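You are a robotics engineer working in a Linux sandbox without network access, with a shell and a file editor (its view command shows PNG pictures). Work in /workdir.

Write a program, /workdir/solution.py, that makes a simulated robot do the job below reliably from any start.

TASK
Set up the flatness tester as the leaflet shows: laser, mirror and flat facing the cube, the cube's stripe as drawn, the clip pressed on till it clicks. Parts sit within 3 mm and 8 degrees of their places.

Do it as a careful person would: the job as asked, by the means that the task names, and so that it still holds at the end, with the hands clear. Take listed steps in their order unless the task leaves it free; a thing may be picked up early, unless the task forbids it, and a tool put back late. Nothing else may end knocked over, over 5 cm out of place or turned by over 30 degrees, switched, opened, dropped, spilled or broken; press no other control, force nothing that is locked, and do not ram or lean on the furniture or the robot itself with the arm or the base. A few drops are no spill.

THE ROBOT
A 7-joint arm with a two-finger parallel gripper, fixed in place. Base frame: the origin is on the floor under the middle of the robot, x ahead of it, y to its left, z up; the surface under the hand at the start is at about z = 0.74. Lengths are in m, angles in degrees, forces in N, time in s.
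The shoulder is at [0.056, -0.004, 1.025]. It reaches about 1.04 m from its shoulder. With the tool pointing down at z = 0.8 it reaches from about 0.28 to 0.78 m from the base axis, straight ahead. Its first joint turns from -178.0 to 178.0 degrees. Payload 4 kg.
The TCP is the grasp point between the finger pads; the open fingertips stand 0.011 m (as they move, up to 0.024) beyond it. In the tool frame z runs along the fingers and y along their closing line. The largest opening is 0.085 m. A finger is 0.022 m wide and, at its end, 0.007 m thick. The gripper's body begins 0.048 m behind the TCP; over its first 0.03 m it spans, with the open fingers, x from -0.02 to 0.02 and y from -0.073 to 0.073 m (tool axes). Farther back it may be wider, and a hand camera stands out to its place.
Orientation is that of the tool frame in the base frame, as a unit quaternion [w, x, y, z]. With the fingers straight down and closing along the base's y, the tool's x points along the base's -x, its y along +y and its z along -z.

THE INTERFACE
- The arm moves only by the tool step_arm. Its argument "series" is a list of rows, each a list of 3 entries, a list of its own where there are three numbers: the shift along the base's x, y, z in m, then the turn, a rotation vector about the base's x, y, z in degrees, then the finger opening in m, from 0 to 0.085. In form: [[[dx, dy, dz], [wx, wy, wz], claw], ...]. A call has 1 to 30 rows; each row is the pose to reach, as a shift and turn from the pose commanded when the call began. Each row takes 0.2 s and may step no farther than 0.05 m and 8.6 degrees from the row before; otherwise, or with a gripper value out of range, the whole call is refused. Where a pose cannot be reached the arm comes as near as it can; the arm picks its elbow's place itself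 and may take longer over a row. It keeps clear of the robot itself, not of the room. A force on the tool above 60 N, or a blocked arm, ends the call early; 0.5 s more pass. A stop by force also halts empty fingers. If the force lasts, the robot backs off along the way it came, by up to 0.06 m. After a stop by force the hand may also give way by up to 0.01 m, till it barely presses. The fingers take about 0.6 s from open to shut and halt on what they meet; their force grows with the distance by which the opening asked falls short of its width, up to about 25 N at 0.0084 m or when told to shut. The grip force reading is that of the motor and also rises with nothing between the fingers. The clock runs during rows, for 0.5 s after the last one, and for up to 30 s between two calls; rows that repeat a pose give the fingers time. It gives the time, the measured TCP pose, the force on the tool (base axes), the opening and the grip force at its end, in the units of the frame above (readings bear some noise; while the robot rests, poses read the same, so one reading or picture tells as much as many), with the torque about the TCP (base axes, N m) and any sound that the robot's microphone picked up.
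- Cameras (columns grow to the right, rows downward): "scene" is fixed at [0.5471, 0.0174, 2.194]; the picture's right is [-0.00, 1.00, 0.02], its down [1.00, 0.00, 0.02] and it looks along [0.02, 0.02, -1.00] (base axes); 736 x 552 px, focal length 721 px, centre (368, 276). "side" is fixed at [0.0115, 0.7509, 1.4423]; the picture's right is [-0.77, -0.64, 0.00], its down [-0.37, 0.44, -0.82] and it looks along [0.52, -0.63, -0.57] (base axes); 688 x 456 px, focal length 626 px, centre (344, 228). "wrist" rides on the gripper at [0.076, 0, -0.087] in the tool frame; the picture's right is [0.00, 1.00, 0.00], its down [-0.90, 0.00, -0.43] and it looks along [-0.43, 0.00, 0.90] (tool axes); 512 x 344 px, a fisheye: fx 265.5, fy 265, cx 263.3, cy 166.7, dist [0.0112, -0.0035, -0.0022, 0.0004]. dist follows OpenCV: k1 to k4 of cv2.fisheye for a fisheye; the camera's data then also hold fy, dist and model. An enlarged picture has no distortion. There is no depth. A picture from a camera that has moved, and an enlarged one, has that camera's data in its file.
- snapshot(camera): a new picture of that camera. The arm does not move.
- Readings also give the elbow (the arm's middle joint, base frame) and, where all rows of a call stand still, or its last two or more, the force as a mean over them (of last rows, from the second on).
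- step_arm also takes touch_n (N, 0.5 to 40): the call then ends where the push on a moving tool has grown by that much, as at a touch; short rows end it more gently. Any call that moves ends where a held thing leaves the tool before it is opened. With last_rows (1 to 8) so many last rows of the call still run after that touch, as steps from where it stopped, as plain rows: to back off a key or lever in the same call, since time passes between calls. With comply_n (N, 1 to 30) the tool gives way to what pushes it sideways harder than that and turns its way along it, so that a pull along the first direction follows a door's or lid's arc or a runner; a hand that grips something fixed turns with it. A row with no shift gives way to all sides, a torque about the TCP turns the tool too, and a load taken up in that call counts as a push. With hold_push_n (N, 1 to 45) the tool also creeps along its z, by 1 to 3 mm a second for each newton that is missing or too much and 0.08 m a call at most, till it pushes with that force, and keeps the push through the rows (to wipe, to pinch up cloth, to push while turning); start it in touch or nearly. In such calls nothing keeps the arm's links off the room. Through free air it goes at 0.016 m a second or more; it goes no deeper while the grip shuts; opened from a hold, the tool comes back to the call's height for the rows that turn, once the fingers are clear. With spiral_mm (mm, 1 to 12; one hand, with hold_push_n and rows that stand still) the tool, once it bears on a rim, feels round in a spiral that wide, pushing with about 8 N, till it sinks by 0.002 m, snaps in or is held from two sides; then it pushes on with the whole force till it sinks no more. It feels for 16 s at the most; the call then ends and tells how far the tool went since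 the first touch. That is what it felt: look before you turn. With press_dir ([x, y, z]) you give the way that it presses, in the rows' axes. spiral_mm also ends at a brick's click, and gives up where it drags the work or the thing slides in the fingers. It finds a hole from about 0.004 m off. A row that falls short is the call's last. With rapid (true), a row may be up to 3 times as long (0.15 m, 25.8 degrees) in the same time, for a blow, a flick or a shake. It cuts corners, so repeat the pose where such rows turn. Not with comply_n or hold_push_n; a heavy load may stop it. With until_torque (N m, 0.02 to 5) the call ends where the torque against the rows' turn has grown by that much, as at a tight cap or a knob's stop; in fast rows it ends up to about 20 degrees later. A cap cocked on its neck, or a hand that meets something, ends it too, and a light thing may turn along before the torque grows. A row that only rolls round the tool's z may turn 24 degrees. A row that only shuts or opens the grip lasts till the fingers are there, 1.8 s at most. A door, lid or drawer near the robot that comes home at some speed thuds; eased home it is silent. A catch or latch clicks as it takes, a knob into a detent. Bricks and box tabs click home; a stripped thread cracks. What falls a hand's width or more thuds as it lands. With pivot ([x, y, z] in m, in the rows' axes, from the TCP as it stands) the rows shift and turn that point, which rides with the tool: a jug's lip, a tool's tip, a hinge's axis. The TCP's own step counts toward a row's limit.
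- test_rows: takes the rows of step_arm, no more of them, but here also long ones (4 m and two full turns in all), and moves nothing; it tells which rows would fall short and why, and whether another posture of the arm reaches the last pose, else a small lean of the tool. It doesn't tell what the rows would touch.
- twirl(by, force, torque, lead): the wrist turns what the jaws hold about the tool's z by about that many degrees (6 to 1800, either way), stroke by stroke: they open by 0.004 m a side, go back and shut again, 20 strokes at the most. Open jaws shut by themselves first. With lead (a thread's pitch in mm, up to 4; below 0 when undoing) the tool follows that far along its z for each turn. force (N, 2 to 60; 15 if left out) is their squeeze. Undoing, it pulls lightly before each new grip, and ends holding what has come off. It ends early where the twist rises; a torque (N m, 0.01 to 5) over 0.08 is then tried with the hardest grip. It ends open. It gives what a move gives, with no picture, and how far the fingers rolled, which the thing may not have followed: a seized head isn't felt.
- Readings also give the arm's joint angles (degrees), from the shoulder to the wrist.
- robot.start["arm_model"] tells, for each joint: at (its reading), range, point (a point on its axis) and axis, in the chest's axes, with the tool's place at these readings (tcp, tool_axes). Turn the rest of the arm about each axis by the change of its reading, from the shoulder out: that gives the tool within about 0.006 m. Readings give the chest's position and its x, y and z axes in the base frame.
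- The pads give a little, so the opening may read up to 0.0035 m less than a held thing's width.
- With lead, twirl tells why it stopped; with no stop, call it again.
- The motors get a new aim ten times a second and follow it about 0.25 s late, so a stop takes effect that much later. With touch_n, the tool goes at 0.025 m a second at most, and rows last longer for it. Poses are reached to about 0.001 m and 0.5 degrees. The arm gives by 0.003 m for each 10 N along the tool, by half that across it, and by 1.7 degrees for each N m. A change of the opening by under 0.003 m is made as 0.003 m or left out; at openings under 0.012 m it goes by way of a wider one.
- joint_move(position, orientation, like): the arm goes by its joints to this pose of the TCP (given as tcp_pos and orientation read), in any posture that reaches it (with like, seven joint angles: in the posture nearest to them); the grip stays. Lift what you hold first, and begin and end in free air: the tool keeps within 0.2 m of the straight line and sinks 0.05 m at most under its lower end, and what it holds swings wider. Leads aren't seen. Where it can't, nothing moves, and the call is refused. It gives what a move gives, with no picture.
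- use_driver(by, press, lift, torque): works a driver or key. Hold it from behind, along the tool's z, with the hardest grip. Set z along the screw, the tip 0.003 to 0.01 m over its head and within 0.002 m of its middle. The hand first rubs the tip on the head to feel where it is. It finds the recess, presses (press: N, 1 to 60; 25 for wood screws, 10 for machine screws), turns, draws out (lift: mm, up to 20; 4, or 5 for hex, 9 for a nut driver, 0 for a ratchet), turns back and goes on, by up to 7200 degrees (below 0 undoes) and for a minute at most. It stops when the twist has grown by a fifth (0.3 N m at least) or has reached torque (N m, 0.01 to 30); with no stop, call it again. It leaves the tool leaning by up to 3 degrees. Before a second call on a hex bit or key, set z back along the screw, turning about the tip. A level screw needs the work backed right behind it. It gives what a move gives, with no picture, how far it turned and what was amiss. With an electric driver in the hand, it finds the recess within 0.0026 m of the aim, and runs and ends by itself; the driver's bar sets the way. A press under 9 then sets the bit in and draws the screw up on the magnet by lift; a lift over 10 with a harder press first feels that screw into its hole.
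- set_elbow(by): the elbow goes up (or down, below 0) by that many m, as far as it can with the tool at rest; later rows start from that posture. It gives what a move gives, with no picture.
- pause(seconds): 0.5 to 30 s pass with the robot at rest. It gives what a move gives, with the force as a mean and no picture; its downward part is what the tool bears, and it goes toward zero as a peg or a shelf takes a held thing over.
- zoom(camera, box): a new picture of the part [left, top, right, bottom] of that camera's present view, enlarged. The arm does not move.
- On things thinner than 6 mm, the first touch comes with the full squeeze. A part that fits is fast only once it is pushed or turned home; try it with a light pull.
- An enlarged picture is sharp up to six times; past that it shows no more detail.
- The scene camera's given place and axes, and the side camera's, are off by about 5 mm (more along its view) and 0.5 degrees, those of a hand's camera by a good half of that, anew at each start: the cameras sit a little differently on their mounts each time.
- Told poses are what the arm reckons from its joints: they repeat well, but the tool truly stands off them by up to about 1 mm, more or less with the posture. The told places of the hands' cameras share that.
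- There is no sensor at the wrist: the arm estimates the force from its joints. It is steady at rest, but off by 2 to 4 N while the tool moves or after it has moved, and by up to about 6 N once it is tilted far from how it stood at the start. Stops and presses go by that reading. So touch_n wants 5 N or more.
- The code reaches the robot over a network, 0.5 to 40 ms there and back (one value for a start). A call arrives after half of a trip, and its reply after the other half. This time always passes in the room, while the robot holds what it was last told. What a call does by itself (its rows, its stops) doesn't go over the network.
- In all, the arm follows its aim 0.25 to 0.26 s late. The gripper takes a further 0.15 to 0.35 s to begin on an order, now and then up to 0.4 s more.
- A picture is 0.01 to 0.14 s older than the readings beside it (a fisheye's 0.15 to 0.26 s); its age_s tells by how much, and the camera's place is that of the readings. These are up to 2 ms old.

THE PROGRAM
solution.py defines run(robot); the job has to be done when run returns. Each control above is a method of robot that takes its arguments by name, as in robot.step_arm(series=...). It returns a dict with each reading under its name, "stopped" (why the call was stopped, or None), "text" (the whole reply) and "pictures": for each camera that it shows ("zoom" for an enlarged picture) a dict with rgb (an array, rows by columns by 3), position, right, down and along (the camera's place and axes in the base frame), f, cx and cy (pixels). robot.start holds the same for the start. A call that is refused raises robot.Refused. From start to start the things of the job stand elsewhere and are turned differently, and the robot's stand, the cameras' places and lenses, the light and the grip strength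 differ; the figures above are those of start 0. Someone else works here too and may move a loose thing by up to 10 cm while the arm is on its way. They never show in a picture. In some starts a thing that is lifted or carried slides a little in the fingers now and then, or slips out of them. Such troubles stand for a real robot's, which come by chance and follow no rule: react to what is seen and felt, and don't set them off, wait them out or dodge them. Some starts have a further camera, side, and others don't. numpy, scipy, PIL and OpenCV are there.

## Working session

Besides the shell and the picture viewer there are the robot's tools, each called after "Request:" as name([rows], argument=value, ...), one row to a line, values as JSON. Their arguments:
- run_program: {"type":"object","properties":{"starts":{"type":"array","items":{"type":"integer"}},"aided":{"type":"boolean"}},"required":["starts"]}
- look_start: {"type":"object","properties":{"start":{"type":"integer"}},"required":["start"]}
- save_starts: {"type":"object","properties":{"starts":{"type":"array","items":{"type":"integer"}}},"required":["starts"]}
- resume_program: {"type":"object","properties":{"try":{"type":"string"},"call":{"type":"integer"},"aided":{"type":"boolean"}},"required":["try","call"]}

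Start 0 reads:
clock: 0.0
tcp_pos: [0.4584, 0.0392, 1.0864]
orientation: [0.0, 0.0, 1.0, 0.001]
force: [0.0, 0.0, 0.0]
wrist_torque: [0.0, 0.0, 0.0]
grip_width: 0.0851
finger_force: 0.0
joint angles: [-43.1, 37.7, -90.9, 83.7, 37.8, 95.5, 136.3]
elbow: [0.236, -0.181, 1.3619]
chest position: [-0.0, -0.0, 1.0249]
chest axes: [[1.0, 0.0004, 0.0], [-0.0004, 1.0, 0.0], [0.0, 0.0, 1.0]]
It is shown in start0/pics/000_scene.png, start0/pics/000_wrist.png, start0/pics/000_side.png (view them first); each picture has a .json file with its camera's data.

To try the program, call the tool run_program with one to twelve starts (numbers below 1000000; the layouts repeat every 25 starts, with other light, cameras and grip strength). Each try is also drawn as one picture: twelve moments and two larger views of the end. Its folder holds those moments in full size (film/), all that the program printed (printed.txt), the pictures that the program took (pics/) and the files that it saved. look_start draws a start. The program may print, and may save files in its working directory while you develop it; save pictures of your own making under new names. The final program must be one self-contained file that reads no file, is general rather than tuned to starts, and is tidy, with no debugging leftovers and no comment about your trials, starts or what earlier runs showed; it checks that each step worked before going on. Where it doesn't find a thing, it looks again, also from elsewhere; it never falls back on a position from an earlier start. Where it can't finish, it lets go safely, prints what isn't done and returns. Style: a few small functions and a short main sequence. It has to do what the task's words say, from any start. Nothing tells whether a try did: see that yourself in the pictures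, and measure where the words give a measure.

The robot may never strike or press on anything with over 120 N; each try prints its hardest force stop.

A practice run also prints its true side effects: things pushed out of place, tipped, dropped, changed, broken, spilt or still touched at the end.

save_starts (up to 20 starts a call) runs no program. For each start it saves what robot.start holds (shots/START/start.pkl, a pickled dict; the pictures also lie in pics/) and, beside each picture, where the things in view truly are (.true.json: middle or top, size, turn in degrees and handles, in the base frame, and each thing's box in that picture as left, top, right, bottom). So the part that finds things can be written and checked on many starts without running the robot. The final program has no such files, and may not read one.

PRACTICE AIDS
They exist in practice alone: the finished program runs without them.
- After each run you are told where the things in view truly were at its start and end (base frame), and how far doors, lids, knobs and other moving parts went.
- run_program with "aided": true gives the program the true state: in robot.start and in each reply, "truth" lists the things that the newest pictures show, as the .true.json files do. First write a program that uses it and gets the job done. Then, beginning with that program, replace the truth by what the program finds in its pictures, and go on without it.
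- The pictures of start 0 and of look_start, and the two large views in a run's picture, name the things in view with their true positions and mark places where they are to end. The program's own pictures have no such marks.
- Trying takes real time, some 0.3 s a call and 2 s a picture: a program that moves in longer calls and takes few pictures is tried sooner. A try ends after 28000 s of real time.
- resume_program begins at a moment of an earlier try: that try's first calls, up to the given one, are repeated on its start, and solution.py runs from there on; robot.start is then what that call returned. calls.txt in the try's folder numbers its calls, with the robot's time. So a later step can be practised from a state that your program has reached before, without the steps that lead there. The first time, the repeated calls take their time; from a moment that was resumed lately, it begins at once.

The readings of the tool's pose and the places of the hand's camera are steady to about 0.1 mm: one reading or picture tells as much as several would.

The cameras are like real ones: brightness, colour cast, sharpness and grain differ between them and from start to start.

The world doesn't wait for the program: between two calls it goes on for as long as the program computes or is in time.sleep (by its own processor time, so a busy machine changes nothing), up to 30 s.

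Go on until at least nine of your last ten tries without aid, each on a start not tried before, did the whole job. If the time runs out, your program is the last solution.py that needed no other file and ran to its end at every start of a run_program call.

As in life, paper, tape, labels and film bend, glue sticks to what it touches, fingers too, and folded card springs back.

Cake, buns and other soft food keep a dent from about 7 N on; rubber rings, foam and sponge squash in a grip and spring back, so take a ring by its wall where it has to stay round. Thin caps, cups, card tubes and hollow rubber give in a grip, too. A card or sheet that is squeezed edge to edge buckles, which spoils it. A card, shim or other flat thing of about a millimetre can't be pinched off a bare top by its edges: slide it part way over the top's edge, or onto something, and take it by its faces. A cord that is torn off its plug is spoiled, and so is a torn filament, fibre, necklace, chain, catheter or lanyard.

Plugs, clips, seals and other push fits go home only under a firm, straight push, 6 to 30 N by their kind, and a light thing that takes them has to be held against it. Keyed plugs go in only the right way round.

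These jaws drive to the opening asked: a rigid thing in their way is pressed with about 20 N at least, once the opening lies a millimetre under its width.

```bash
cd /workdir; ls -laR . | head -50; cat start0/pics/*.json; nproc; python3 -c "import numpy, scipy, cv2, PIL; print(numpy.__version__, scipy.__version__, cv2.__version__, PIL.__version__)"
```

```text
.:
total 16
drwxr-xr-x  4 agent agent 4096 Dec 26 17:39 .
drwxr-xr-x 22 root  root  4096 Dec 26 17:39 ..
drwxr-xr-x  2 agent agent 4096 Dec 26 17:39 pics
drwxr-xr-x  3 agent agent 4096 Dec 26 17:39 start0

./pics:
total 8
drwxr-xr-x 2 agent agent 4096 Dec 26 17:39 .
drwxr-xr-x 4 agent agent 4096 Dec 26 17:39 ..

./start0:
total 12
drwxr-xr-x 3 agent agent 4096 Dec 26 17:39 .
drwxr-xr-x 4 agent agent 4096 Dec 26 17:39 ..
drwxr-xr-x 2 agent agent 4096 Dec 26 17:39 pics

./start0/pics:
total 1184
drwxr-xr-x 2 agent agent   4096 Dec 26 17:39 .
drwxr-xr-x 3 agent agent   4096 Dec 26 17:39 ..
-rw-r--r-- 1 agent agent    194 Jan  1  1970 000_scene.json
-rw-r--r-- 1 agent agent 510274 Jan  1  1970 000_scene.png
-rw-r--r-- 1 agent agent    199 Jan  1  1970 000_side.json
-rw-r--r-- 1 agent agent 408824 Jan  1  1970 000_side.png
-rw-r--r-- 1 agent agent    272 Jan  1  1970 000_wrist.json
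-rw-r--r-- 1 agent agent 269595 Jan  1  1970 000_wrist.png
{"position": [0.5471, 0.0174, 2.194], "right": [-0.0004, 0.9998, 0.0217], "down": [0.9999, 0.0, 0.0164], "along": [0.0164, 0.0217, -0.9996], "f": 720.9, "cx": 368.0, "cy": 276.0, "age_s": 0.107}{"position": [0.0115, 0.7509, 1.4423], "right": [-0.7683, -0.6401, 0.0], "down": [-0.3672, 0.4408, -0.8191], "along": [0.5242, -0.6293, -0.5737], "f": 626.4, "cx": 344.0, "cy": 228.0, "age_s": 0.108}{"position": [0.3803, 0.0383, 1.1734], "right": [0.0006, 1.0, 0.0028], "down": [0.9024, -0.0017, 0.4309], "along": [0.4309, 0.0022, -0.9024], "f": 265.5, "cx": 263.3, "cy": 166.7, "fy": 265.0, "dist": [0.0112, -0.0035, -0.0022, 0.0004], "model": "fisheye", "age_s": 0.232}2
2.3.5 1.16.1 4.12.0 12.3.0
```

View /workdir/start0/pics/000_scene.png

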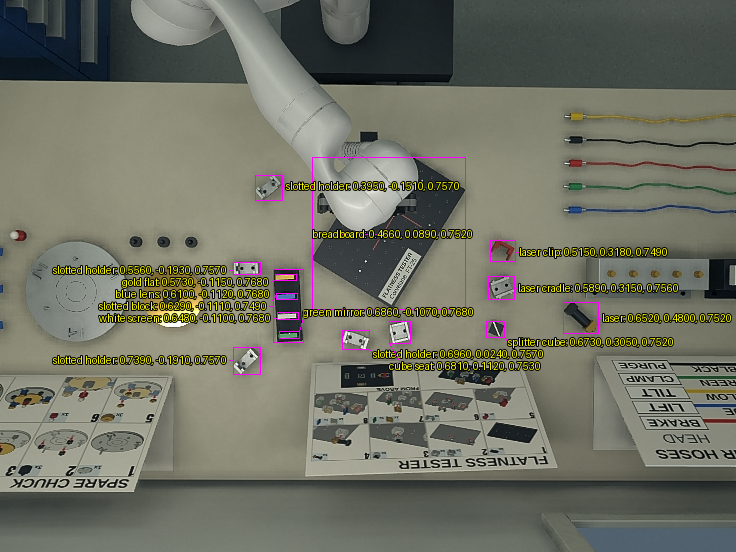

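View /workdir/start0/pics/000_wrist.png

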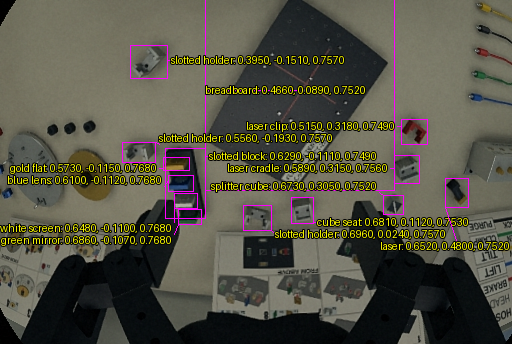

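View /workdir/start0/pics/000_side.png

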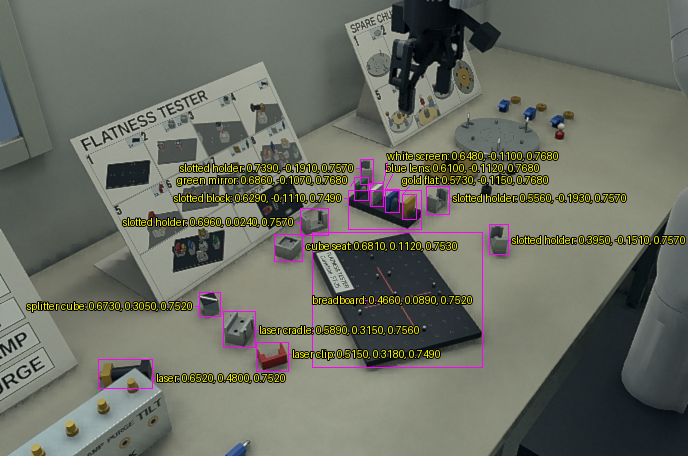

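Request:
save_starts(starts=[0,1,2,3,4,5,6,7,8,9,10,11])

```text
shots/0: start.pkl, pics/000_scene.true.json, pics/000_wrist.true.json, pics/000_side.true.json
shots/1: start.pkl, pics/000_scene.true.json, pics/000_wrist.true.json, pics/000_side.true.json
shots/2: start.pkl, pics/000_scene.true.json, pics/000_wrist.true.json, pics/000_side.true.json
shots/3: start.pkl, pics/000_scene.true.json, pics/000_wrist.true.json, pics/000_side.true.json
shots/4: start.pkl, pics/000_scene.true.json, pics/000_wrist.true.json, pics/000_side.true.json
shots/5: start.pkl, pics/000_scene.true.json, pics/000_wrist.true.json, pics/000_side.true.json
shots/6: start.pkl, pics/000_scene.true.json, pics/000_wrist.true.json, pics/000_side.true.json
shots/7: start.pkl, pics/000_scene.true.json, pics/000_wrist.true.json, pics/000_side.true.json
shots/8: start.pkl, pics/000_scene.true.json, pics/000_wrist.true.json, pics/000_side.true.json
shots/9: start.pkl, pics/000_scene.true.json, pics/000_wrist.true.json, pics/000_side.true.json
shots/10: start.pkl, pics/000_scene.true.json, pics/000_wrist.true.json, pics/000_side.true.json
shots/11: start.pkl, pics/000_scene.true.json, pics/000_wrist.true.json, pics/000_side.true.json
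```

```bash
cd /workdir; cat > solution.py <<'EOF'
import numpy as np, pickle
def run(robot):
    s = robot.start
    print({k: v for k, v in s.items() if k not in ('pictures',)})
    print(s['pictures'].keys())
    r = robot.zoom(camera='side', box=[60, 50, 330, 310])
    print(r['text'])
    print({k: (v if k!='rgb' else v.shape) for k, v in r['pictures']['zoom'].items()})
    r = robot.zoom(camera='scene', box=[300, 350, 570, 485])
    r = robot.zoom(camera='scene', box=[300, 355, 435, 455])
    r = robot.zoom(camera='scene', box=[420, 355, 555, 455])
    r = robot.zoom(camera='wrist', box=[200, 220, 400, 344])
    print(r['text'])
    print({k: (v if k!='rgb' else v.shape) for k, v in r['pictures']['zoom'].items()})
    r = robot.zoom(camera='wrist', box=[200, 0, 400, 180])
EOF
```

```text
(no output)
```

Request:
run_program(starts=[0], aided=true)

```text
start 0: the program ran to its end; ended at 0 s after 6 calls; force stops 0; side effects: none; picture: runs/002_start0/film.png
truly, at the start (base frame, m): breadboard middle [0.466, 0.089, 0.752], turned 149.0 degrees; slotted holder middle [0.395, -0.151, 0.757], turned 130.0 degrees; gold flat middle [0.573, -0.115, 0.768], turned -86.0 degrees; slotted holder middle [0.696, 0.024, 0.757], turned 72.0 degrees; blue lens middle [0.61, -0.112, 0.768], turned -86.0 degrees; slotted holder middle [0.556, -0.193, 0.757], turned -87.0 degrees; white screen middle [0.648, -0.11, 0.768], turned -86.0 degrees; slotted holder middle [0.739, -0.191, 0.757], turned -45.0 degrees; green mirror middle [0.686, -0.107, 0.768], turned -86.0 degrees; cube seat middle [0.681, 0.112, 0.753], turned -77.0 degrees; splitter cube middle [0.673, 0.305, 0.752], turned -22.0 degrees; laser cradle middle [0.589, 0.315,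 0.756], turned -68.0 degrees; laser middle [0.652, 0.48, 0.752], turned 48.0 degrees; laser clip middle [0.515, 0.318, 0.749], turned 153.0 degrees; slotted block middle [0.629, -0.111, 0.749], turned -86.0 degrees
truly, at the end (base frame, m): breadboard middle [0.466, 0.089, 0.752], turned 149.0 degrees; slotted holder middle [0.395, -0.151, 0.757], turned 130.0 degrees; gold flat middle [0.573, -0.115, 0.768], turned -86.0 degrees; slotted holder middle [0.696, 0.024, 0.757], turned 72.0 degrees; blue lens middle [0.61, -0.112, 0.768], turned -86.0 degrees; slotted holder middle [0.556, -0.193, 0.757], turned -87.0 degrees; white screen middle [0.648, -0.11, 0.768], turned -86.0 degrees; slotted holder middle [0.739, -0.191, 0.757], turned -45.0 degrees; green mirror middle [0.686, -0.107, 0.768], turned -86.0 degrees; cube seat middle [0.681, 0.112, 0.753], turned -77.0 degrees; splitter cube middle [0.673, 0.305, 0.752], turned -22.0 degrees; laser cradle middle [0.589, 0.315, 0.756], turned -68.0 degrees; laser middle [0.652, 0.48, 0.752], turned 48.0 degrees; laser clip middle [0.515, 0.318, 0.749], turned 153.0 degrees; slotted block middle [0.629, -0.111, 0.749], turned -86.0 degrees
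-0.191, 0.757], 'size': [0.048, 0.022, 0.034], 'yaw': -45.0, 'tilt': 0, 'foot_top_z': [0.74, 0.774]}, {'name': 'green mirror', 'centre': [0.686, -0.107, 0.768], 'size': [0.036, 0.008, 0.046], 'yaw': -86.0, 'tilt': 0, 'foot_top_z': [0.745, 0.791]}, {'name': 'cube seat', 'centre': [0.681, 0.112, 0.753], 'size': [0.036, 0.036, 0.026], 'yaw': -77.0, 'tilt': 0, 'foot_top_z': [0.74, 0.765]}, {'name': 'splitter cube', 'centre': [0.673, 0.305, 0.752], 'size': [0.025, 0.025, 0.025], 'yaw': -22.0, 'tilt': 0, 'foot_top_z': [0.74, 0.765]}, {'name': 'laser cradle', 'centre': [0.589, 0.315, 0.756], 'size': [0.038, 0.038, 0.032], 'yaw': -68.0, 'tilt': 0, 'foot_top_z': [0.74, 0.772]}, {'name': 'laser', 'centre': [0.652, 0.48, 0.752], 'size': [0.071, 0.024, 0.024], 'yaw': 48.0, 'tilt': 0, 'foot_top_z': [0.74, 0.764]}, {'name': 'laser clip', 'centre': [0.515, 0.318, 0.749], 'size': [0.018, 0.039, 0.028], 'yaw': 153.0, 'tilt': 90, 'foot_top_z': [0.74, 0.758]}, {'name': 'slotted block', 'centre': [0.629, -0.111, 0.749], 'size': [0.05, 0.144, 0.018], 'yaw': -86.0, 'tilt': 0, 'foot_top_z': [0.74, 0.758]}], 'arm_model': {'at': [-43.11, 37.69, -90.86, 83.66, 37.84, 95.48, 136.27], 'range': [[-175.0, 175.0], [-126.0, 126.0], [-175.0, 175.0], [2.0, 145.0], [-175.0, 175.0], [-117.0, 117.0], [-175.0, 175.0]], 'point': [[0.06, 0.0, -0.1284], [0.0563, -0.0039, 0.0], [0.1459, -0.0965, 0.1665], [0.236, -0.181, 0.3369], [0.3823, -0.0343, 0.3609], [0.4584, 0.0386, 0.3711], [0.4583, 0.0389, 0.2037]], 'axis': [[0.0, 0.0, 1.0], [0.6834, 0.73, 0.0], [-0.4463, 0.4178, -0.7913], [-0.5879, 0.5298, 0.6113], [-0.7198, -0.6874, -0.0965], [-0.6907, 0.7231, 0.0008], [-0.0002, -0.0013, 1.0]], 'slides': [False, False, False, False, False, False, False], 'tcp': [0.4584, 0.0391, 0.0616], 'tool_axes': [[-1.0, 0.0007, -0.0002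], [0.0007, 1.0, 0.0013], [0.0002, 0.0013, -1.0]]}}
dict_keys(['scene', 'wrist', 'side'])
1.75 times; it has an f, cx and cy of its own
{'position': array([0.0115, 0.7509, 1.4423]), 'right': array([-0.7683, -0.6401,  0.    ]), 'down': array([-0.3672,  0.4408, -0.8191]), 'along': array([ 0.5242, -0.6293, -0.5737]), 'f': 1098.7, 'cx': 603.3, 'cy': 312.2, 'age_s': 0.114, 'rgb': (456, 688, 3)}
1.99 times; it has an f, cx and cy of its own
{'position': array([0.3802, 0.0384, 1.1734]), 'right': array([9.0e-04, 1.0e+00, 3.2e-03]), 'down': array([ 0.9025, -0.0022,  0.4306]), 'along': array([ 0.4306,  0.0025, -0.9025]), 'f': 529.5, 'cx': 151.8, 'cy': -32.4, 'age_s': 0.232, 'rgb': (512, 512, 3)}
```

```bash
cd /workdir; ls -R runs/002_start0; cat runs/002_start0/calls.txt; python3 -m json.tool shots/0/pics/000_scene.true.json | tr -d '\n ' | sed 's/},{/},\n{/g'; echo; ls shots/*/pics
```

```text
runs/002_start0:
calls.txt
film
film.png
pics
printed.txt
solution.py

runs/002_start0/film:
00_0s.png
01_0s.png
02_0s.png
03_0s.png
04_0s.png
05_0s.png
06_0s.png
07_0s.png
08_0s.png
09_0s.png
10_0s.png
11_0s.png

runs/002_start0/pics:
000_scene.json
000_scene.png
000_side.json
000_side.png
000_wrist.json
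000_wrist.png
001_zoom.json
001_zoom.png
002_zoom.json
002_zoom.png
003_zoom.json
003_zoom.png
004_zoom.json
004_zoom.png
005_zoom.json
005_zoom.png
006_zoom.json
006_zoom.png
1 0.0 s zoom
2 0.1 s zoom
3 0.1 s zoom
4 0.1 s zoom
5 0.1 s zoom
6 0.1 s zoom
{"time_s":0.0,"things":[{"name":"breadboard","centre":[0.466,0.089,0.752],"size":[0.28,0.19,0.024],"yaw":149.0,"tilt":0,"foot_top_z":[0.74,0.764],"box":[312,157,465,309]},
{"name":"slottedholder","centre":[0.395,-0.151,0.757],"size":[0.048,0.022,0.034],"yaw":130.0,"tilt":0,"foot_top_z":[0.74,0.774],"box":[255,175,282,200]},
{"name":"goldflat","centre":[0.573,-0.115,0.768],"size":[0.036,0.008,0.046],"yaw":-86.0,"tilt":0,"foot_top_z":[0.745,0.791],"box":[275,274,296,280]},
{"name":"slottedholder","centre":[0.696,0.024,0.757],"size":[0.048,0.022,0.034],"yaw":72.0,"tilt":0,"foot_top_z":[0.74,0.774],"box":[342,330,369,349]},
{"name":"bluelens","centre":[0.61,-0.112,0.768],"size":[0.036,0.008,0.046],"yaw":-86.0,"tilt":0,"foot_top_z":[0.745,0.791],"box":[276,293,297,299]},
{"name":"slottedholder","centre":[0.556,-0.193,0.757],"size":[0.048,0.022,0.034],"yaw":-87.0,"tilt":0,"foot_top_z":[0.74,0.774],"box":[233,262,260,274]},
{"name":"whitescreen","centre":[0.648,-0.11,0.768],"size":[0.036,0.008,0.046],"yaw":-86.0,"tilt":0,"foot_top_z":[0.745,0.791],"box":[277,312,298,319]},
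{"name":"slottedholder","centre":[0.739,-0.191,0.757],"size":[0.048,0.022,0.034],"yaw":-45.0,"tilt":0,"foot_top_z":[0.74,0.774],"box":[233,347,260,374]},
{"name":"greenmirror","centre":[0.686,-0.107,0.768],"size":[0.036,0.008,0.046],"yaw":-86.0,"tilt":0,"foot_top_z":[0.745,0.791],"box":[279,331,299,338]},
{"name":"cubeseat","centre":[0.681,0.112,0.753],"size":[0.036,0.036,0.026],"yaw":-77.0,"tilt":0,"foot_top_z":[0.74,0.765],"box":[389,321,410,343]},
{"name":"splittercube","centre":[0.673,0.305,0.752],"size":[0.025,0.025,0.025],"yaw":-22.0,"tilt":0,"foot_top_z":[0.74,0.765],"box":[486,321,504,337]},
{"name":"lasercradle","centre":[0.589,0.315,0.756],"size":[0.038,0.038,0.032],"yaw":-68.0,"tilt":0,"foot_top_z":[0.74,0.772],"box":[488,276,514,299]},
{"name":"laser","centre":[0.652,0.48,0.752],"size":[0.071,0.024,0.024],"yaw":48.0,"tilt":0,"foot_top_z":[0.74,0.764],"box":[563,302,598,333]},
{"name":"laserclip","centre":[0.515,0.318,0.749],"size":[0.018,0.039,0.028],"yaw":153.0,"tilt":90,"foot_top_z":[0.74,0.758],"box":[490,240,515,261]},
{"name":"slottedblock","centre":[0.629,-0.111,0.749],"size":[0.05,0.144,0.018],"yaw":-86.0,"tilt":0,"foot_top_z":[0.74,0.758],"box":[273,269,303,342]}]}
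shots/0/pics:
000_scene.json
000_scene.png
000_scene.true.json
000_side.json
000_side.png
000_side.true.json
000_wrist.json
000_wrist.png
000_wrist.true.json

shots/1/pics:
000_scene.json
000_scene.png
000_scene.true.json
000_side.json
000_side.png
000_side.true.json
000_wrist.json
000_wrist.png
000_wrist.true.json

shots/10/pics:
000_scene.json
000_scene.png
000_scene.true.json
000_side.json
000_side.png
000_side.true.json
000_wrist.json
000_wrist.png
000_wrist.true.json

shots/11/pics:
000_scene.json
000_scene.png
000_scene.true.json
000_side.json
000_side.png
000_side.true.json
000_wrist.json
000_wrist.png
000_wrist.true.json

shots/2/pics:
000_scene.json
000_scene.png
000_scene.true.json
000_side.json
000_side.png
000_side.true.json
000_wrist.json
000_wrist.png
000_wrist.true.json

shots/3/pics:
000_scene.json
000_scene.png
000_scene.true.json
000_side.json
000_side.png
000_side.true.json
000_wrist.json
000_wrist.png
000_wrist.true.json

shots/4/pics:
000_scene.json
000_scene.png
000_scene.true.json
000_side.json
000_side.png
000_side.true.json
000_wrist.json
000_wrist.png
000_wrist.true.json

shots/5/pics:
000_scene.json
000_scene.png
000_scene.true.json
000_side.json
000_side.png
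000_side.true.json
000_wrist.json
000_wrist.png
000_wrist.true.json

shots/6/pics:
000_scene.json
000_scene.png
000_scene.true.json
000_side.json
000_side.png
000_side.true.json
000_wrist.json
000_wrist.png
000_wrist.true.json

shots/7/pics:
000_scene.json
000_scene.png
000_scene.true.json
000_side.json
000_side.png
000_side.true.json
000_wrist.json
000_wrist.png
000_wrist.true.json

shots/8/pics:
000_scene.json
000_scene.png
000_scene.true.json
000_side.json
000_side.png
000_side.true.json
000_wrist.json
000_wrist.png
000_wrist.true.json

shots/9/pics:
000_scene.json
000_scene.png
000_scene.true.json
000_side.json
000_side.png
000_side.true.json
000_wrist.json
000_wrist.png
000_wrist.true.json
```

View /workdir/runs/002_start0/pics/001_zoom.png

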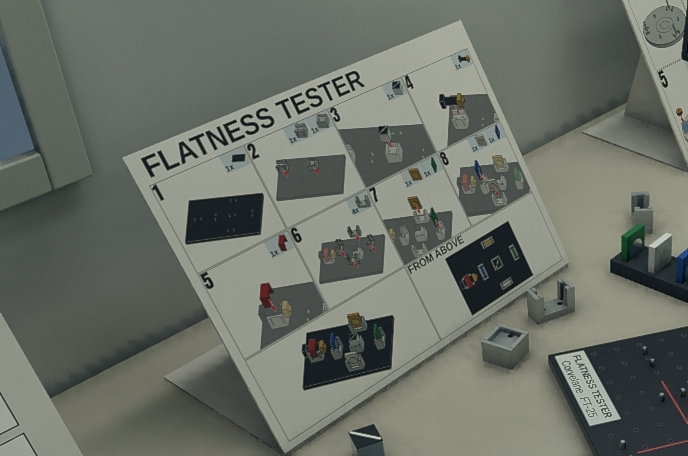

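View /workdir/runs/002_start0/pics/002_zoom.png

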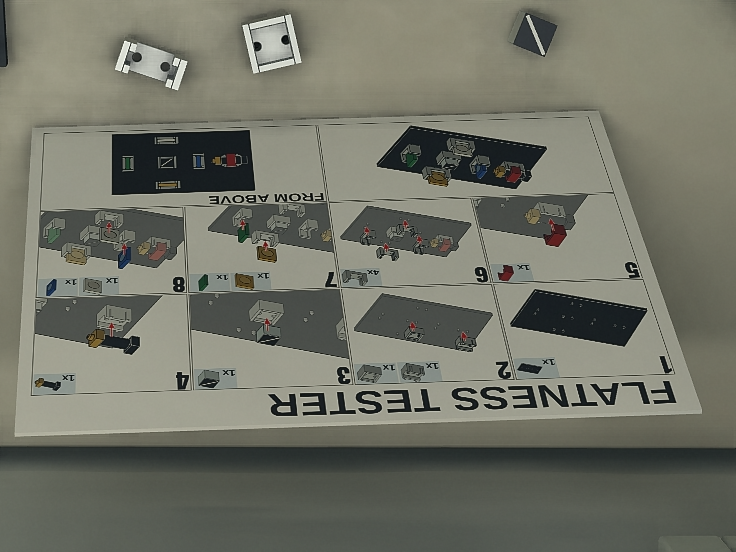

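View /workdir/runs/002_start0/pics/006_zoom.png

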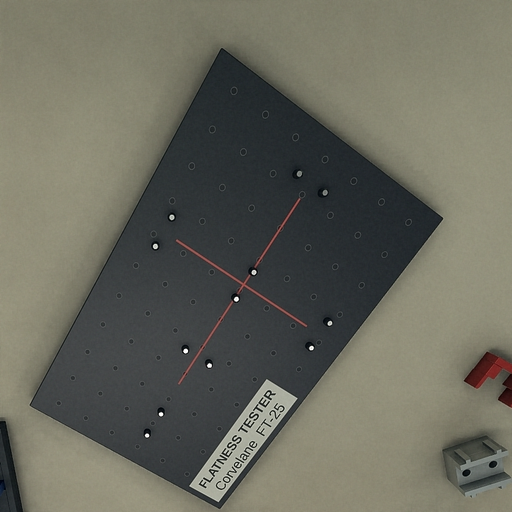

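View /workdir/runs/002_start0/film.png

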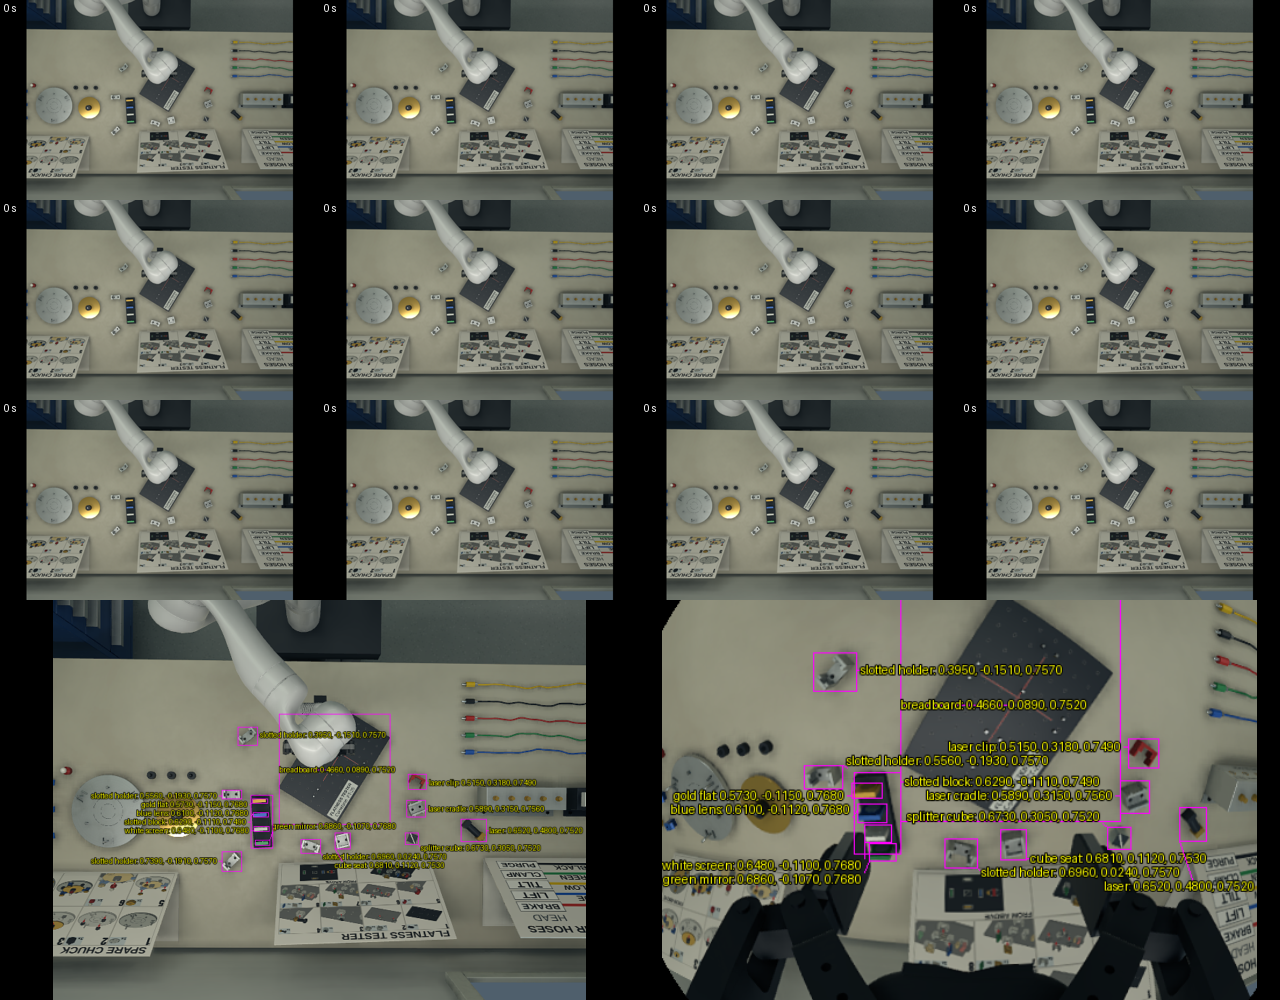

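```bash
cd /workdir; mkdir -p my; cat > my/mont.py <<'EOF'
import sys, cv2, numpy as np
def mont(files, out, cols=3, scale=1.0, rot=False):
    ims=[cv2.imread(f) if isinstance(f,str) else f for f in files]
    ims=[cv2.resize(i,None,fx=scale,fy=scale,interpolation=cv2.INTER_AREA if scale<1 else cv2.INTER_CUBIC) for i in ims]
    if rot: ims=[cv2.rotate(i,cv2.ROTATE_180) for i in ims]
    h=max(i.shape[0] for i in ims); w=max(i.shape[1] for i in ims)
    rows=(len(ims)+cols-1)//cols
    M=np.zeros((rows*h,cols*w,3),np.uint8)
    for k,i in enumerate(ims):
        M[k//cols*h:k//cols*h+i.shape[0],k%cols*w:k%cols*w+i.shape[1]]=i
    cv2.imwrite(out,M)
if __name__=='__main__':
    mont(sys.argv[4:],sys.argv[1],int(sys.argv[2]),float(sys.argv[3]))
EOF
python3 my/mont.py my/m1.png 2 1 shots/{1,2,3,4}/pics/000_scene.png; python3 my/mont.py my/m2.png 2 1 shots/{5,6,7,8}/pics/000_scene.png
python3 - <<'EOF'
import json,pickle
for s in range(12):
    d=json.load(open(f'/workdir/shots/{s}/pics/000_scene.true.json'))
    st=pickle.load(open(f'/workdir/shots/{s}/start.pkl','rb'))
    print(s, st['tcp_pos'], st['orientation'], st['chest position'] if 'chest position' in st else '', list(st['pictures']), st['pictures']['scene']['position'], st['pictures']['scene']['f'], st['pictures']['wrist']['f'])
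    print('   ', '; '.join(f"{t['name'].split()[-1]} {t['centre'][0]:.2f},{t['centre'][1]:.2f} {t['yaw']:.0f}" + (f" t{t['tilt']}" if t['tilt'] else '') for t in d['things']), d['things'][0]['foot_top_z'])
print(st.keys())
EOF
```

```text
0 [0.4584, 0.0392, 1.0864] [0.0, 0.0, 1.0, 0.001] [-0.0, -0.0, 1.0249] ['scene', 'wrist', 'side'] [0.5471 0.0174 2.194 ] 720.9 265.5
    breadboard 0.47,0.09 149; holder 0.40,-0.15 130; flat 0.57,-0.12 -86; holder 0.70,0.02 72; lens 0.61,-0.11 -86; holder 0.56,-0.19 -87; screen 0.65,-0.11 -86; holder 0.74,-0.19 -45; mirror 0.69,-0.11 -86; seat 0.68,0.11 -77; cube 0.67,0.30 -22; cradle 0.59,0.32 -68; laser 0.65,0.48 48; clip 0.52,0.32 153 t90; block 0.63,-0.11 -86 [0.74, 0.764]
1 [0.485, -0.2446, 1.0016] [0.0, 0.0, 1.0, 0.0] [0.0, 0.0002, 1.0249] ['scene', 'wrist', 'side'] [0.3604 0.0734 1.7966] 758.3 265.5
    breadboard 0.68,-0.03 -92; holder 0.37,-0.13 31; flat 0.55,-0.24 -88; holder 0.74,-0.24 70; lens 0.59,-0.24 -88; holder 0.38,-0.23 102; screen 0.63,-0.24 -88; holder 0.81,-0.40 53; mirror 0.67,-0.24 -88; seat 0.65,0.28 125; cube 0.48,0.05 -33; cradle 0.46,0.28 98; laser 0.81,0.23 -128; clip 0.49,0.15 -77 t90; block 0.61,-0.24 -88; rest 0.56,-0.41 90 [0.74, 0.764]
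2 [0.4592, 0.0352, 1.0673] [0.001, 0.001, 1.0, 0.0] [0.0001, -0.0001, 1.0247] ['scene', 'wrist', 'side'] [0.4486 0.2095 1.7871] 609.3 265.5
    breadboard 0.73,0.03 -90; holder 0.66,-0.23 100; flat 0.67,-0.15 -96; holder 0.55,-0.04 -82; lens 0.71,-0.15 -96; holder 0.61,-0.15 66; screen 0.74,-0.16 -96; holder 0.77,-0.28 93; mirror 0.78,-0.16 -96; seat 0.48,0.16 -74; cube 0.66,0.21 82; cradle 0.76,0.34 161; laser 0.56,0.33 121; clip 0.54,0.03 120 t90 [0.74, 0.764]
3 [0.4581, -0.0453, 1.0458] [0.001, 0.001, 1.0, 0.001] [-0.0001, 0.0001, 1.0248] ['scene', 'wrist', 'side'] [0.6189 0.1659 1.8086] 674.8 265.5
    breadboard 0.68,0.10 -88; holder 0.51,0.09 -102; flat 0.62,-0.11 -87; holder 0.50,-0.16 -155; lens 0.66,-0.11 -87; holder 0.56,-0.23 167; screen 0.70,-0.11 -87; holder 0.77,-0.19 151; mirror 0.74,-0.11 -87; seat 0.59,0.46 89; cube 0.50,0.36 74; cradle 0.44,0.05 109; laser 0.77,0.39 169; clip 0.76,0.33 125 t90; block 0.68,-0.11 -87; rest 0.56,-0.30 90 [0.74, 0.764]
4 [0.4817, 0.2512, 1.0011] [0.0, 0.0, 1.0, 0.0] [-0.0, -0.0001, 1.0248] ['scene', 'wrist', 'side'] [0.3919 0.0479 1.8261] 531.0 265.5
    breadboard 0.51,0.03 174; holder 0.78,-0.21 46; flat 0.57,-0.13 -97; holder 0.44,-0.14 22; lens 0.61,-0.13 -97; holder 0.73,0.09 81; screen 0.65,-0.14 -97; holder 0.73,-0.03 -125; mirror 0.69,-0.14 -97; seat 0.41,0.21 110; cube 0.76,0.18 67; cradle 0.68,0.18 -126; laser 0.61,0.27 108; clip 0.81,0.35 121 t90; plug 0.48,0.41 0 t90; plug 0.44,0.41 0 t90 [0.74, 0.764]
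5 [0.5022, -0.2073, 1.0531] [0.0, 0.0, 1.0, 0.0] [-0.0001, -0.0001, 1.0248] ['scene', 'wrist', 'side'] [0.2932 0.2834 1.8108] 585.0 265.5
    breadboard 0.59,0.22 -87; holder 0.73,0.06 115; flat 0.56,0.03 -88; holder 0.77,-0.04 6; lens 0.60,0.03 -88; holder 0.57,-0.09 137; screen 0.64,0.04 -88; holder 0.82,-0.10 -11; mirror 0.68,0.04 -88; seat 0.45,0.47 -100; cube 0.37,0.52 169; cradle 0.69,0.58 -167; laser 0.60,0.46 1; clip 0.43,0.25 -111 t90; rest 0.51,-0.21 90; rest 0.51,-0.15 90 [0.74, 0.764]
6 [0.3151, -0.335, 0.9908] [0.001, -0.001, 1.0, 0.0] [0.0, 0.0, 1.0247] ['scene', 'wrist', 'side'] [ 0.4505 -0.3245  1.7368] 543.8 265.5
    breadboard 0.72,-0.03 -93; holder 0.89,-0.22 -48; flat 0.62,-0.23 -88; holder 0.65,-0.33 180; lens 0.66,-0.23 -88; holder 0.78,-0.30 21; screen 0.70,-0.23 -88; holder 0.45,-0.21 80; mirror 0.73,-0.23 -88; seat 0.77,0.19 -134; cube 0.57,0.06 114; cradle 0.49,-0.08 57; laser 0.56,0.25 90; clip 0.56,0.17 124 t90; rest 0.60,-0.41 90; rest 0.60,-0.46 90 [0.74, 0.764]
7 [0.4868, -0.2407, 1.0124] [0.0, 0.0, 1.0, 0.0] [-0.0, -0.0, 1.025] ['scene', 'wrist', 'side'] [0.359  0.2158 1.7356] 676.1 265.5
    breadboard 0.63,0.15 -92; holder 0.69,-0.12 38; flat 0.50,-0.04 -110; holder 0.83,-0.09 142; lens 0.53,-0.05 -110; holder 0.37,-0.04 -179; screen 0.57,-0.07 -110; holder 0.43,0.07 119; mirror 0.60,-0.08 -110; seat 0.68,0.46 -176; cube 0.45,0.44 -138; cradle 0.47,0.36 -34; laser 0.59,0.42 145; clip 0.44,0.16 -70 t90; rest 0.51,-0.26 90; rest 0.51,-0.31 90 [0.74, 0.764]
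8 [0.322, 0.2756, 1.0522] [-0.001, -0.001, 1.0, -0.001] [-0.0002, 0.0, 1.0249] ['scene', 'wrist', 'side'] [ 0.3936 -0.1169  1.7435] 658.9 265.5
    breadboard 0.64,0.08 -94; holder 0.48,-0.15 12; flat 0.55,-0.17 -79; holder 0.46,0.07 143; lens 0.59,-0.16 -79; holder 0.79,-0.01 68; screen 0.63,-0.16 -79; holder 0.78,0.14 83; mirror 0.66,-0.15 -79; seat 0.41,0.21 150; cube 0.51,0.35 133; cradle 0.60,0.33 -52; laser 0.75,0.38 65; clip 0.56,0.40 -103 t90; plug 0.34,0.46 0 t90; plug 0.29,0.46 0 t90 [0.74, 0.764]
9 [0.4588, 0.0364, 1.0679] [0.0, 0.0, 1.0, 0.001] [-0.0, -0.0002, 1.0247] ['scene', 'wrist', 'side'] [0.6093 0.0161 1.8251] 462.1 265.5
    breadboard 0.62,0.09 -99; holder 0.41,0.09 83; flat 0.56,-0.12 -79; holder 0.83,-0.22 -75; lens 0.60,-0.12 -79; holder 0.34,-0.07 157; screen 0.63,-0.11 -79; holder 0.80,-0.12 136; mirror 0.67,-0.10 -79; seat 0.51,0.35 -83; cube 0.69,0.37 -112; cradle 0.44,0.17 93; laser 0.61,0.33 -13; clip 0.34,0.29 58 t90; block 0.61,-0.11 -79 [0.74, 0.764]
10 [0.5199, -0.0118, 1.0025] [0.0, 0.0, 1.0, 0.0] [-0.0001, -0.0, 1.0247] ['scene', 'wrist', 'side'] [0.3278 0.1045 1.7722] 514.0 265.5
    breadboard 0.62,0.10 -88; holder 0.46,0.07 178; flat 0.50,-0.14 -110; holder 0.39,0.14 77; lens 0.54,-0.15 -110; holder 0.41,-0.05 -143; screen 0.57,-0.16 -110; holder 0.37,-0.14 70; mirror 0.61,-0.17 -110; seat 0.69,0.42 -123; cube 0.43,0.26 67; cradle 0.35,0.23 136; laser 0.62,0.32 -97; clip 0.76,0.32 -11 t90; block 0.56,-0.15 -110; leaflet 0.86,0.02 -92 [0.74, 0.764]
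11 [0.437, 0.1423, 1.0532] [-0.001, -0.001, 1.0, 0.0] [0.0, 0.0001, 1.0247] ['scene', 'wrist', 'side'] [0.7574 0.2543 1.8647] 601.6 265.5
    breadboard 0.70,0.14 -88; holder 0.53,-0.04 -80; flat 0.65,-0.10 -87; holder 0.82,-0.23 -74; lens 0.69,-0.10 -87; holder 0.39,-0.22 -59; screen 0.73,-0.09 -87; holder 0.47,-0.09 14; mirror 0.76,-0.09 -87; seat 0.48,0.28 -4; cube 0.80,0.39 -114; cradle 0.56,0.52 32; laser 0.43,0.18 -151; clip 0.53,0.19 -48 t90 [0.74, 0.764]
dict_keys(['stopped', 'text', 'clock', 'tcp_pos', 'orientation', 'force', 'wrist_torque', 'grip_width', 'finger_force', 'joint angles', 'elbow', 'chest position', 'chest axes', 'pictures', 'arm_model'])
```

View /workdir/my/m1.png

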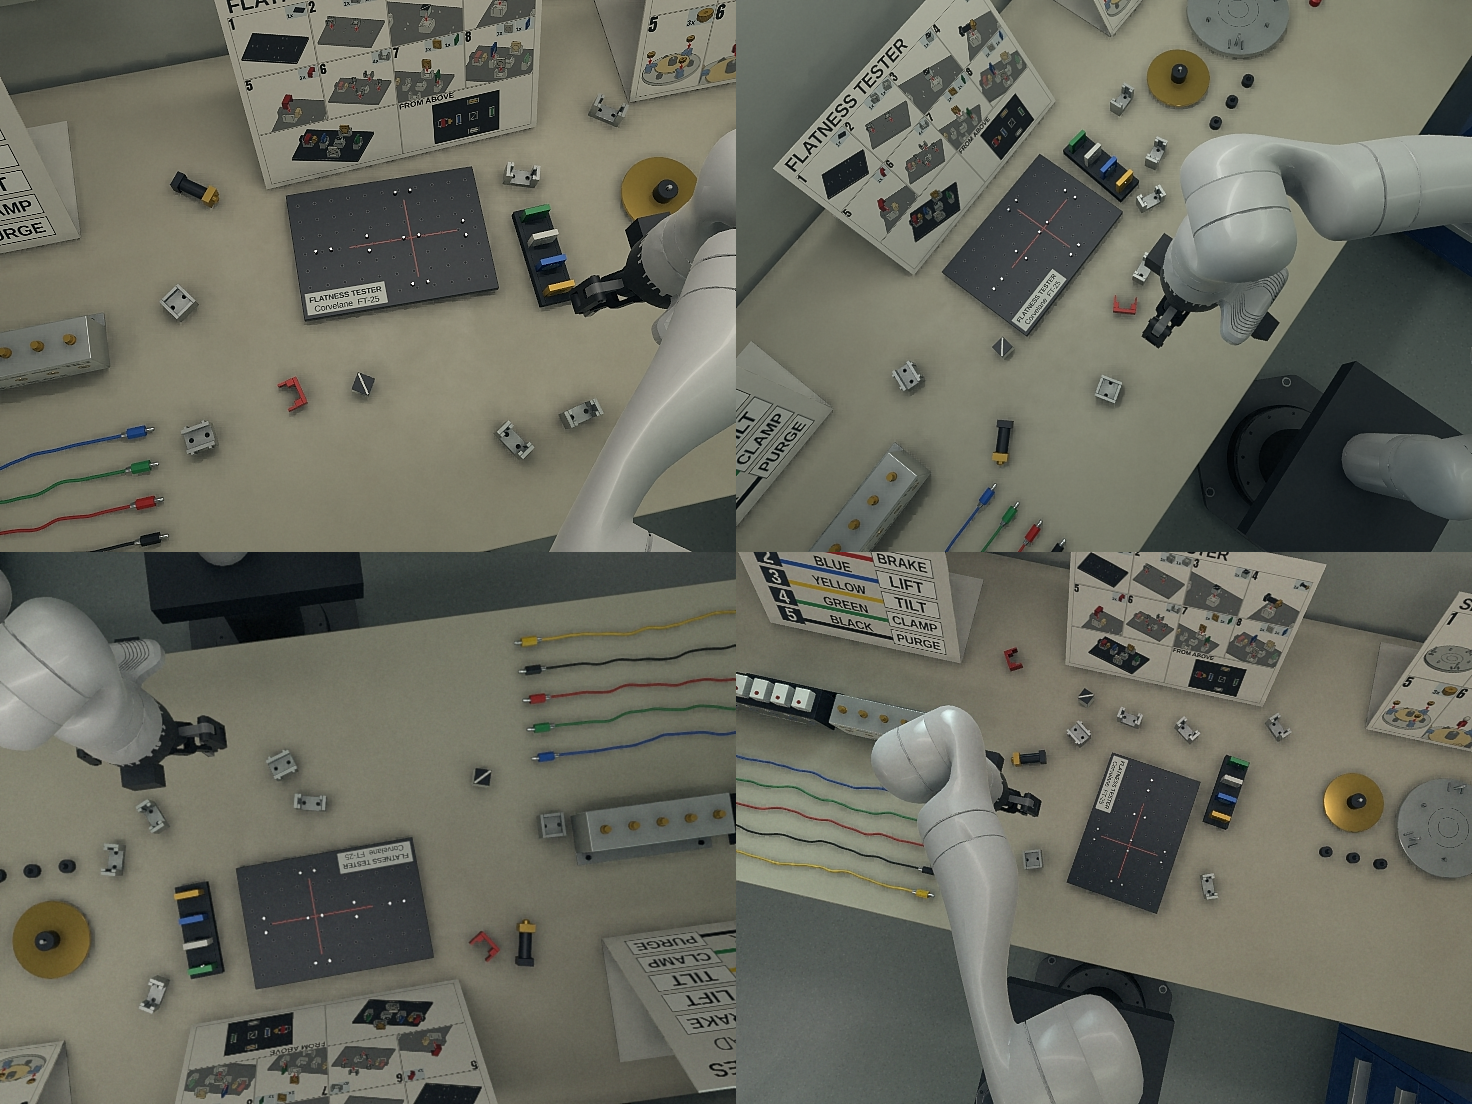

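View /workdir/my/m2.png

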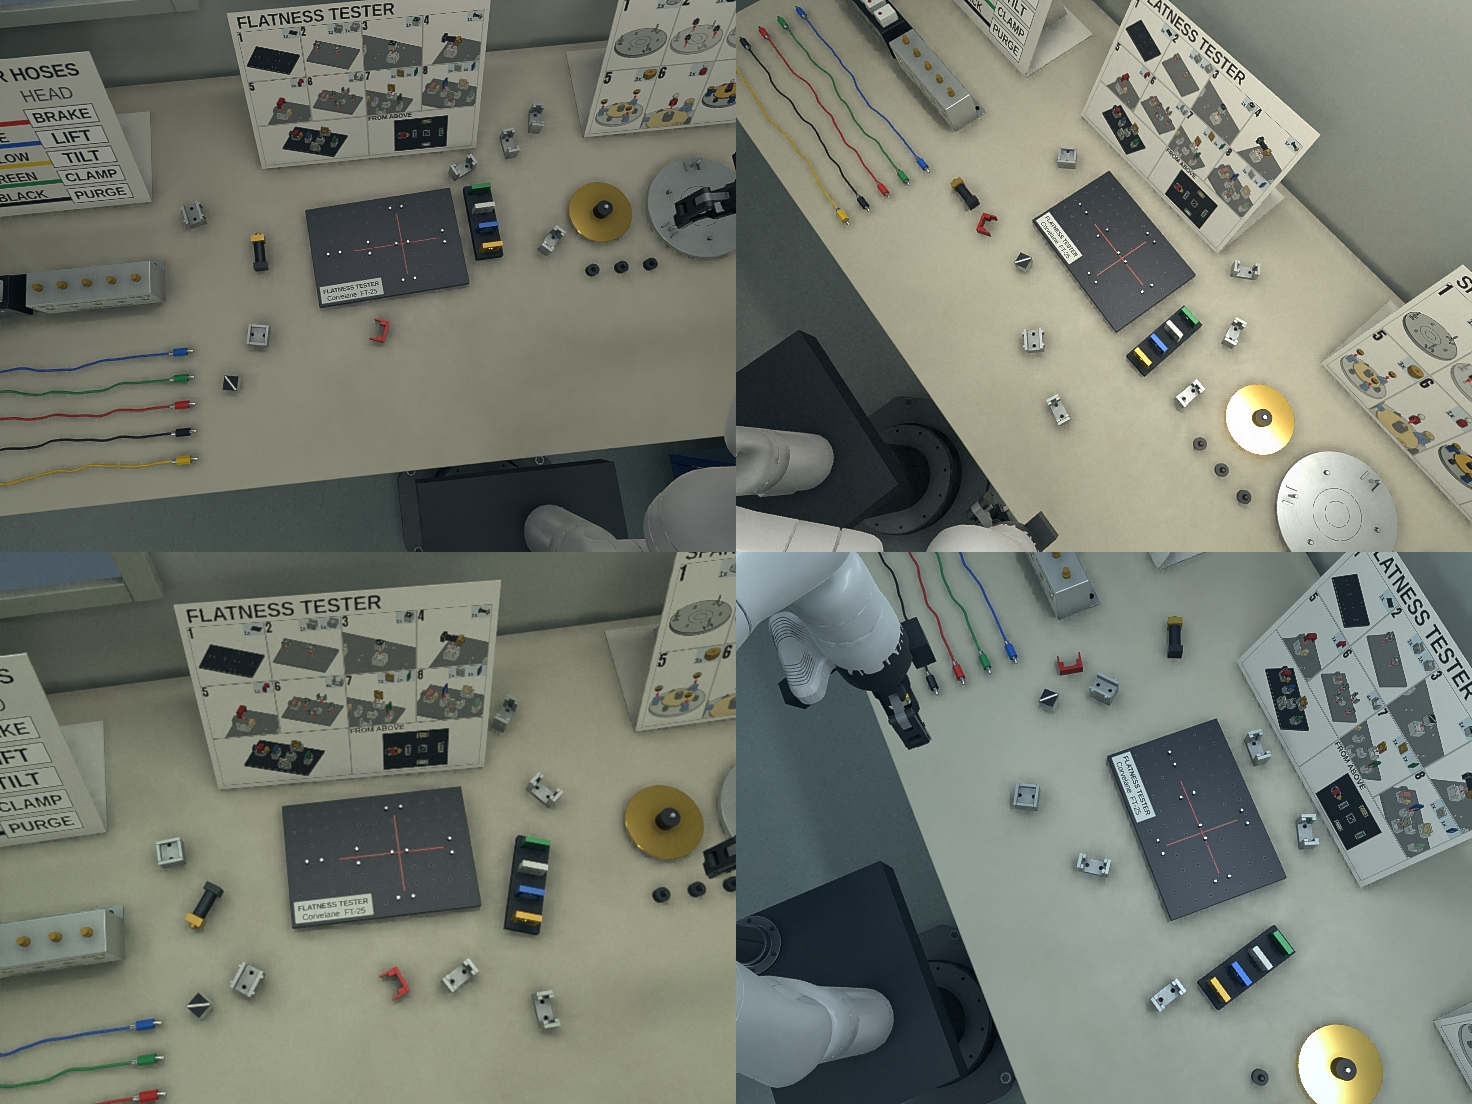

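```bash
cd /workdir; cat > solution.py <<'EOF'
import numpy as np, pickle
def run(robot):
    for box in ([180,55,300,145],[262,50,382,140],[335,45,455,135],[400,40,520,130],
                [185,115,305,205],[262,110,382,200],[335,105,455,195],[400,100,520,190],
                [225,165,345,255],[355,155,475,245]):
        r = robot.zoom(camera='scene', box=box)
        print(r['text'])
EOF
```

```text
(no output)
```

Request:
run_program(starts=[7])

```text
start 7: the program ran to its end; ended at 0 s after 10 calls; force stops 0; side effects: none; picture: runs/003_start7/film.png
truly, at the start (base frame, m): breadboard middle [0.627, 0.152, 0.752], turned -92.0 degrees; slotted holder middle [0.69, -0.116, 0.757], turned 38.0 degrees; gold flat middle [0.496, -0.041, 0.768], turned -110.0 degrees; slotted holder middle [0.829, -0.085, 0.757], turned 142.0 degrees; blue lens middle [0.532, -0.053, 0.768], turned -110.0 degrees; slotted holder middle [0.369, -0.043, 0.757], turned -179.0 degrees; white screen middle [0.568, -0.066, 0.768], turned -110.0 degrees; slotted holder middle [0.432, 0.068, 0.757], turned 119.0 degrees; green mirror middle [0.604, -0.079, 0.768], turned -110.0 degrees; cube seat middle [0.676, 0.462, 0.753], turned -176.0 degrees; splitter cube middle [0.447, 0.436, 0.752], turned -138.0 degrees; laser cradle middle [0.471, 0.365, 0.756], turned -34.0 degrees; laser middle [0.587, 0.42, 0.752], turned 145.0 degrees; laser clip middle [0.437, 0.16, 0.749], turned -70.0 degrees; disk rest middle [0.505, -0.255, 0.752], turned 90.0 degrees; disk rest middle [0.505, -0.31, 0.752], turned 90.0 degrees
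truly, at the end (base frame, m): breadboard middle [0.627, 0.152, 0.752], turned -92.0 degrees; slotted holder middle [0.69, -0.116, 0.757], turned 38.0 degrees; gold flat middle [0.496, -0.041, 0.768], turned -110.0 degrees; slotted holder middle [0.829, -0.085, 0.757], turned 142.0 degrees; blue lens middle [0.532, -0.053, 0.768], turned -110.0 degrees; slotted holder middle [0.369, -0.043, 0.757], turned -179.0 degrees; white screen middle [0.568, -0.066, 0.768], turned -110.0 degrees; slotted holder middle [0.432, 0.068, 0.757], turned 119.0 degrees; green mirror middle [0.604, -0.079, 0.768], turned -110.0 degrees; cube seat middle [0.676, 0.462, 0.753], turned -176.0 degrees; splitter cube middle [0.447, 0.436, 0.752], turned -138.0 degrees; laser cradle middle [0.471, 0.365, 0.756], turned -34.0 degrees; laser middle [0.587, 0.42, 0.752], turned 145.0 degrees; laser clip middle [0.437, 0.16, 0.749], turned -70.0 degrees; disk rest middle [0.505, -0.255, 0.752], turned 90.0 degrees; disk rest middle [0.505, -0.31, 0.752], turned 90.0 degrees
6.13 times; it has an f, cx and cy of its own
6.13 times; it has an f, cx and cy of its own
6.13 times; it has an f, cx and cy of its own
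6.13 times; it has an f, cx and cy of its own
6.13 times; it has an f, cx and cy of its own
6.13 times; it has an f, cx and cy of its own
6.13 times; it has an f, cx and cy of its own
6.13 times; it has an f, cx and cy of its own
6.13 times; it has an f, cx and cy of its own
6.13 times; it has an f, cx and cy of its own
```

```bash
cd /workdir; P=runs/003_start7/pics; python3 my/mont.py my/m1.png 2 1 $P/00{1,2,3,4}_zoom.png;  python3 my/mont.py my/m2.png 2 1 $P/00{5,6,7,8}_zoom.png; python3 my/mont.py my/m3.png 2 1 $P/009_zoom.png $P/010_zoom.png
```

```text
(no output)
```

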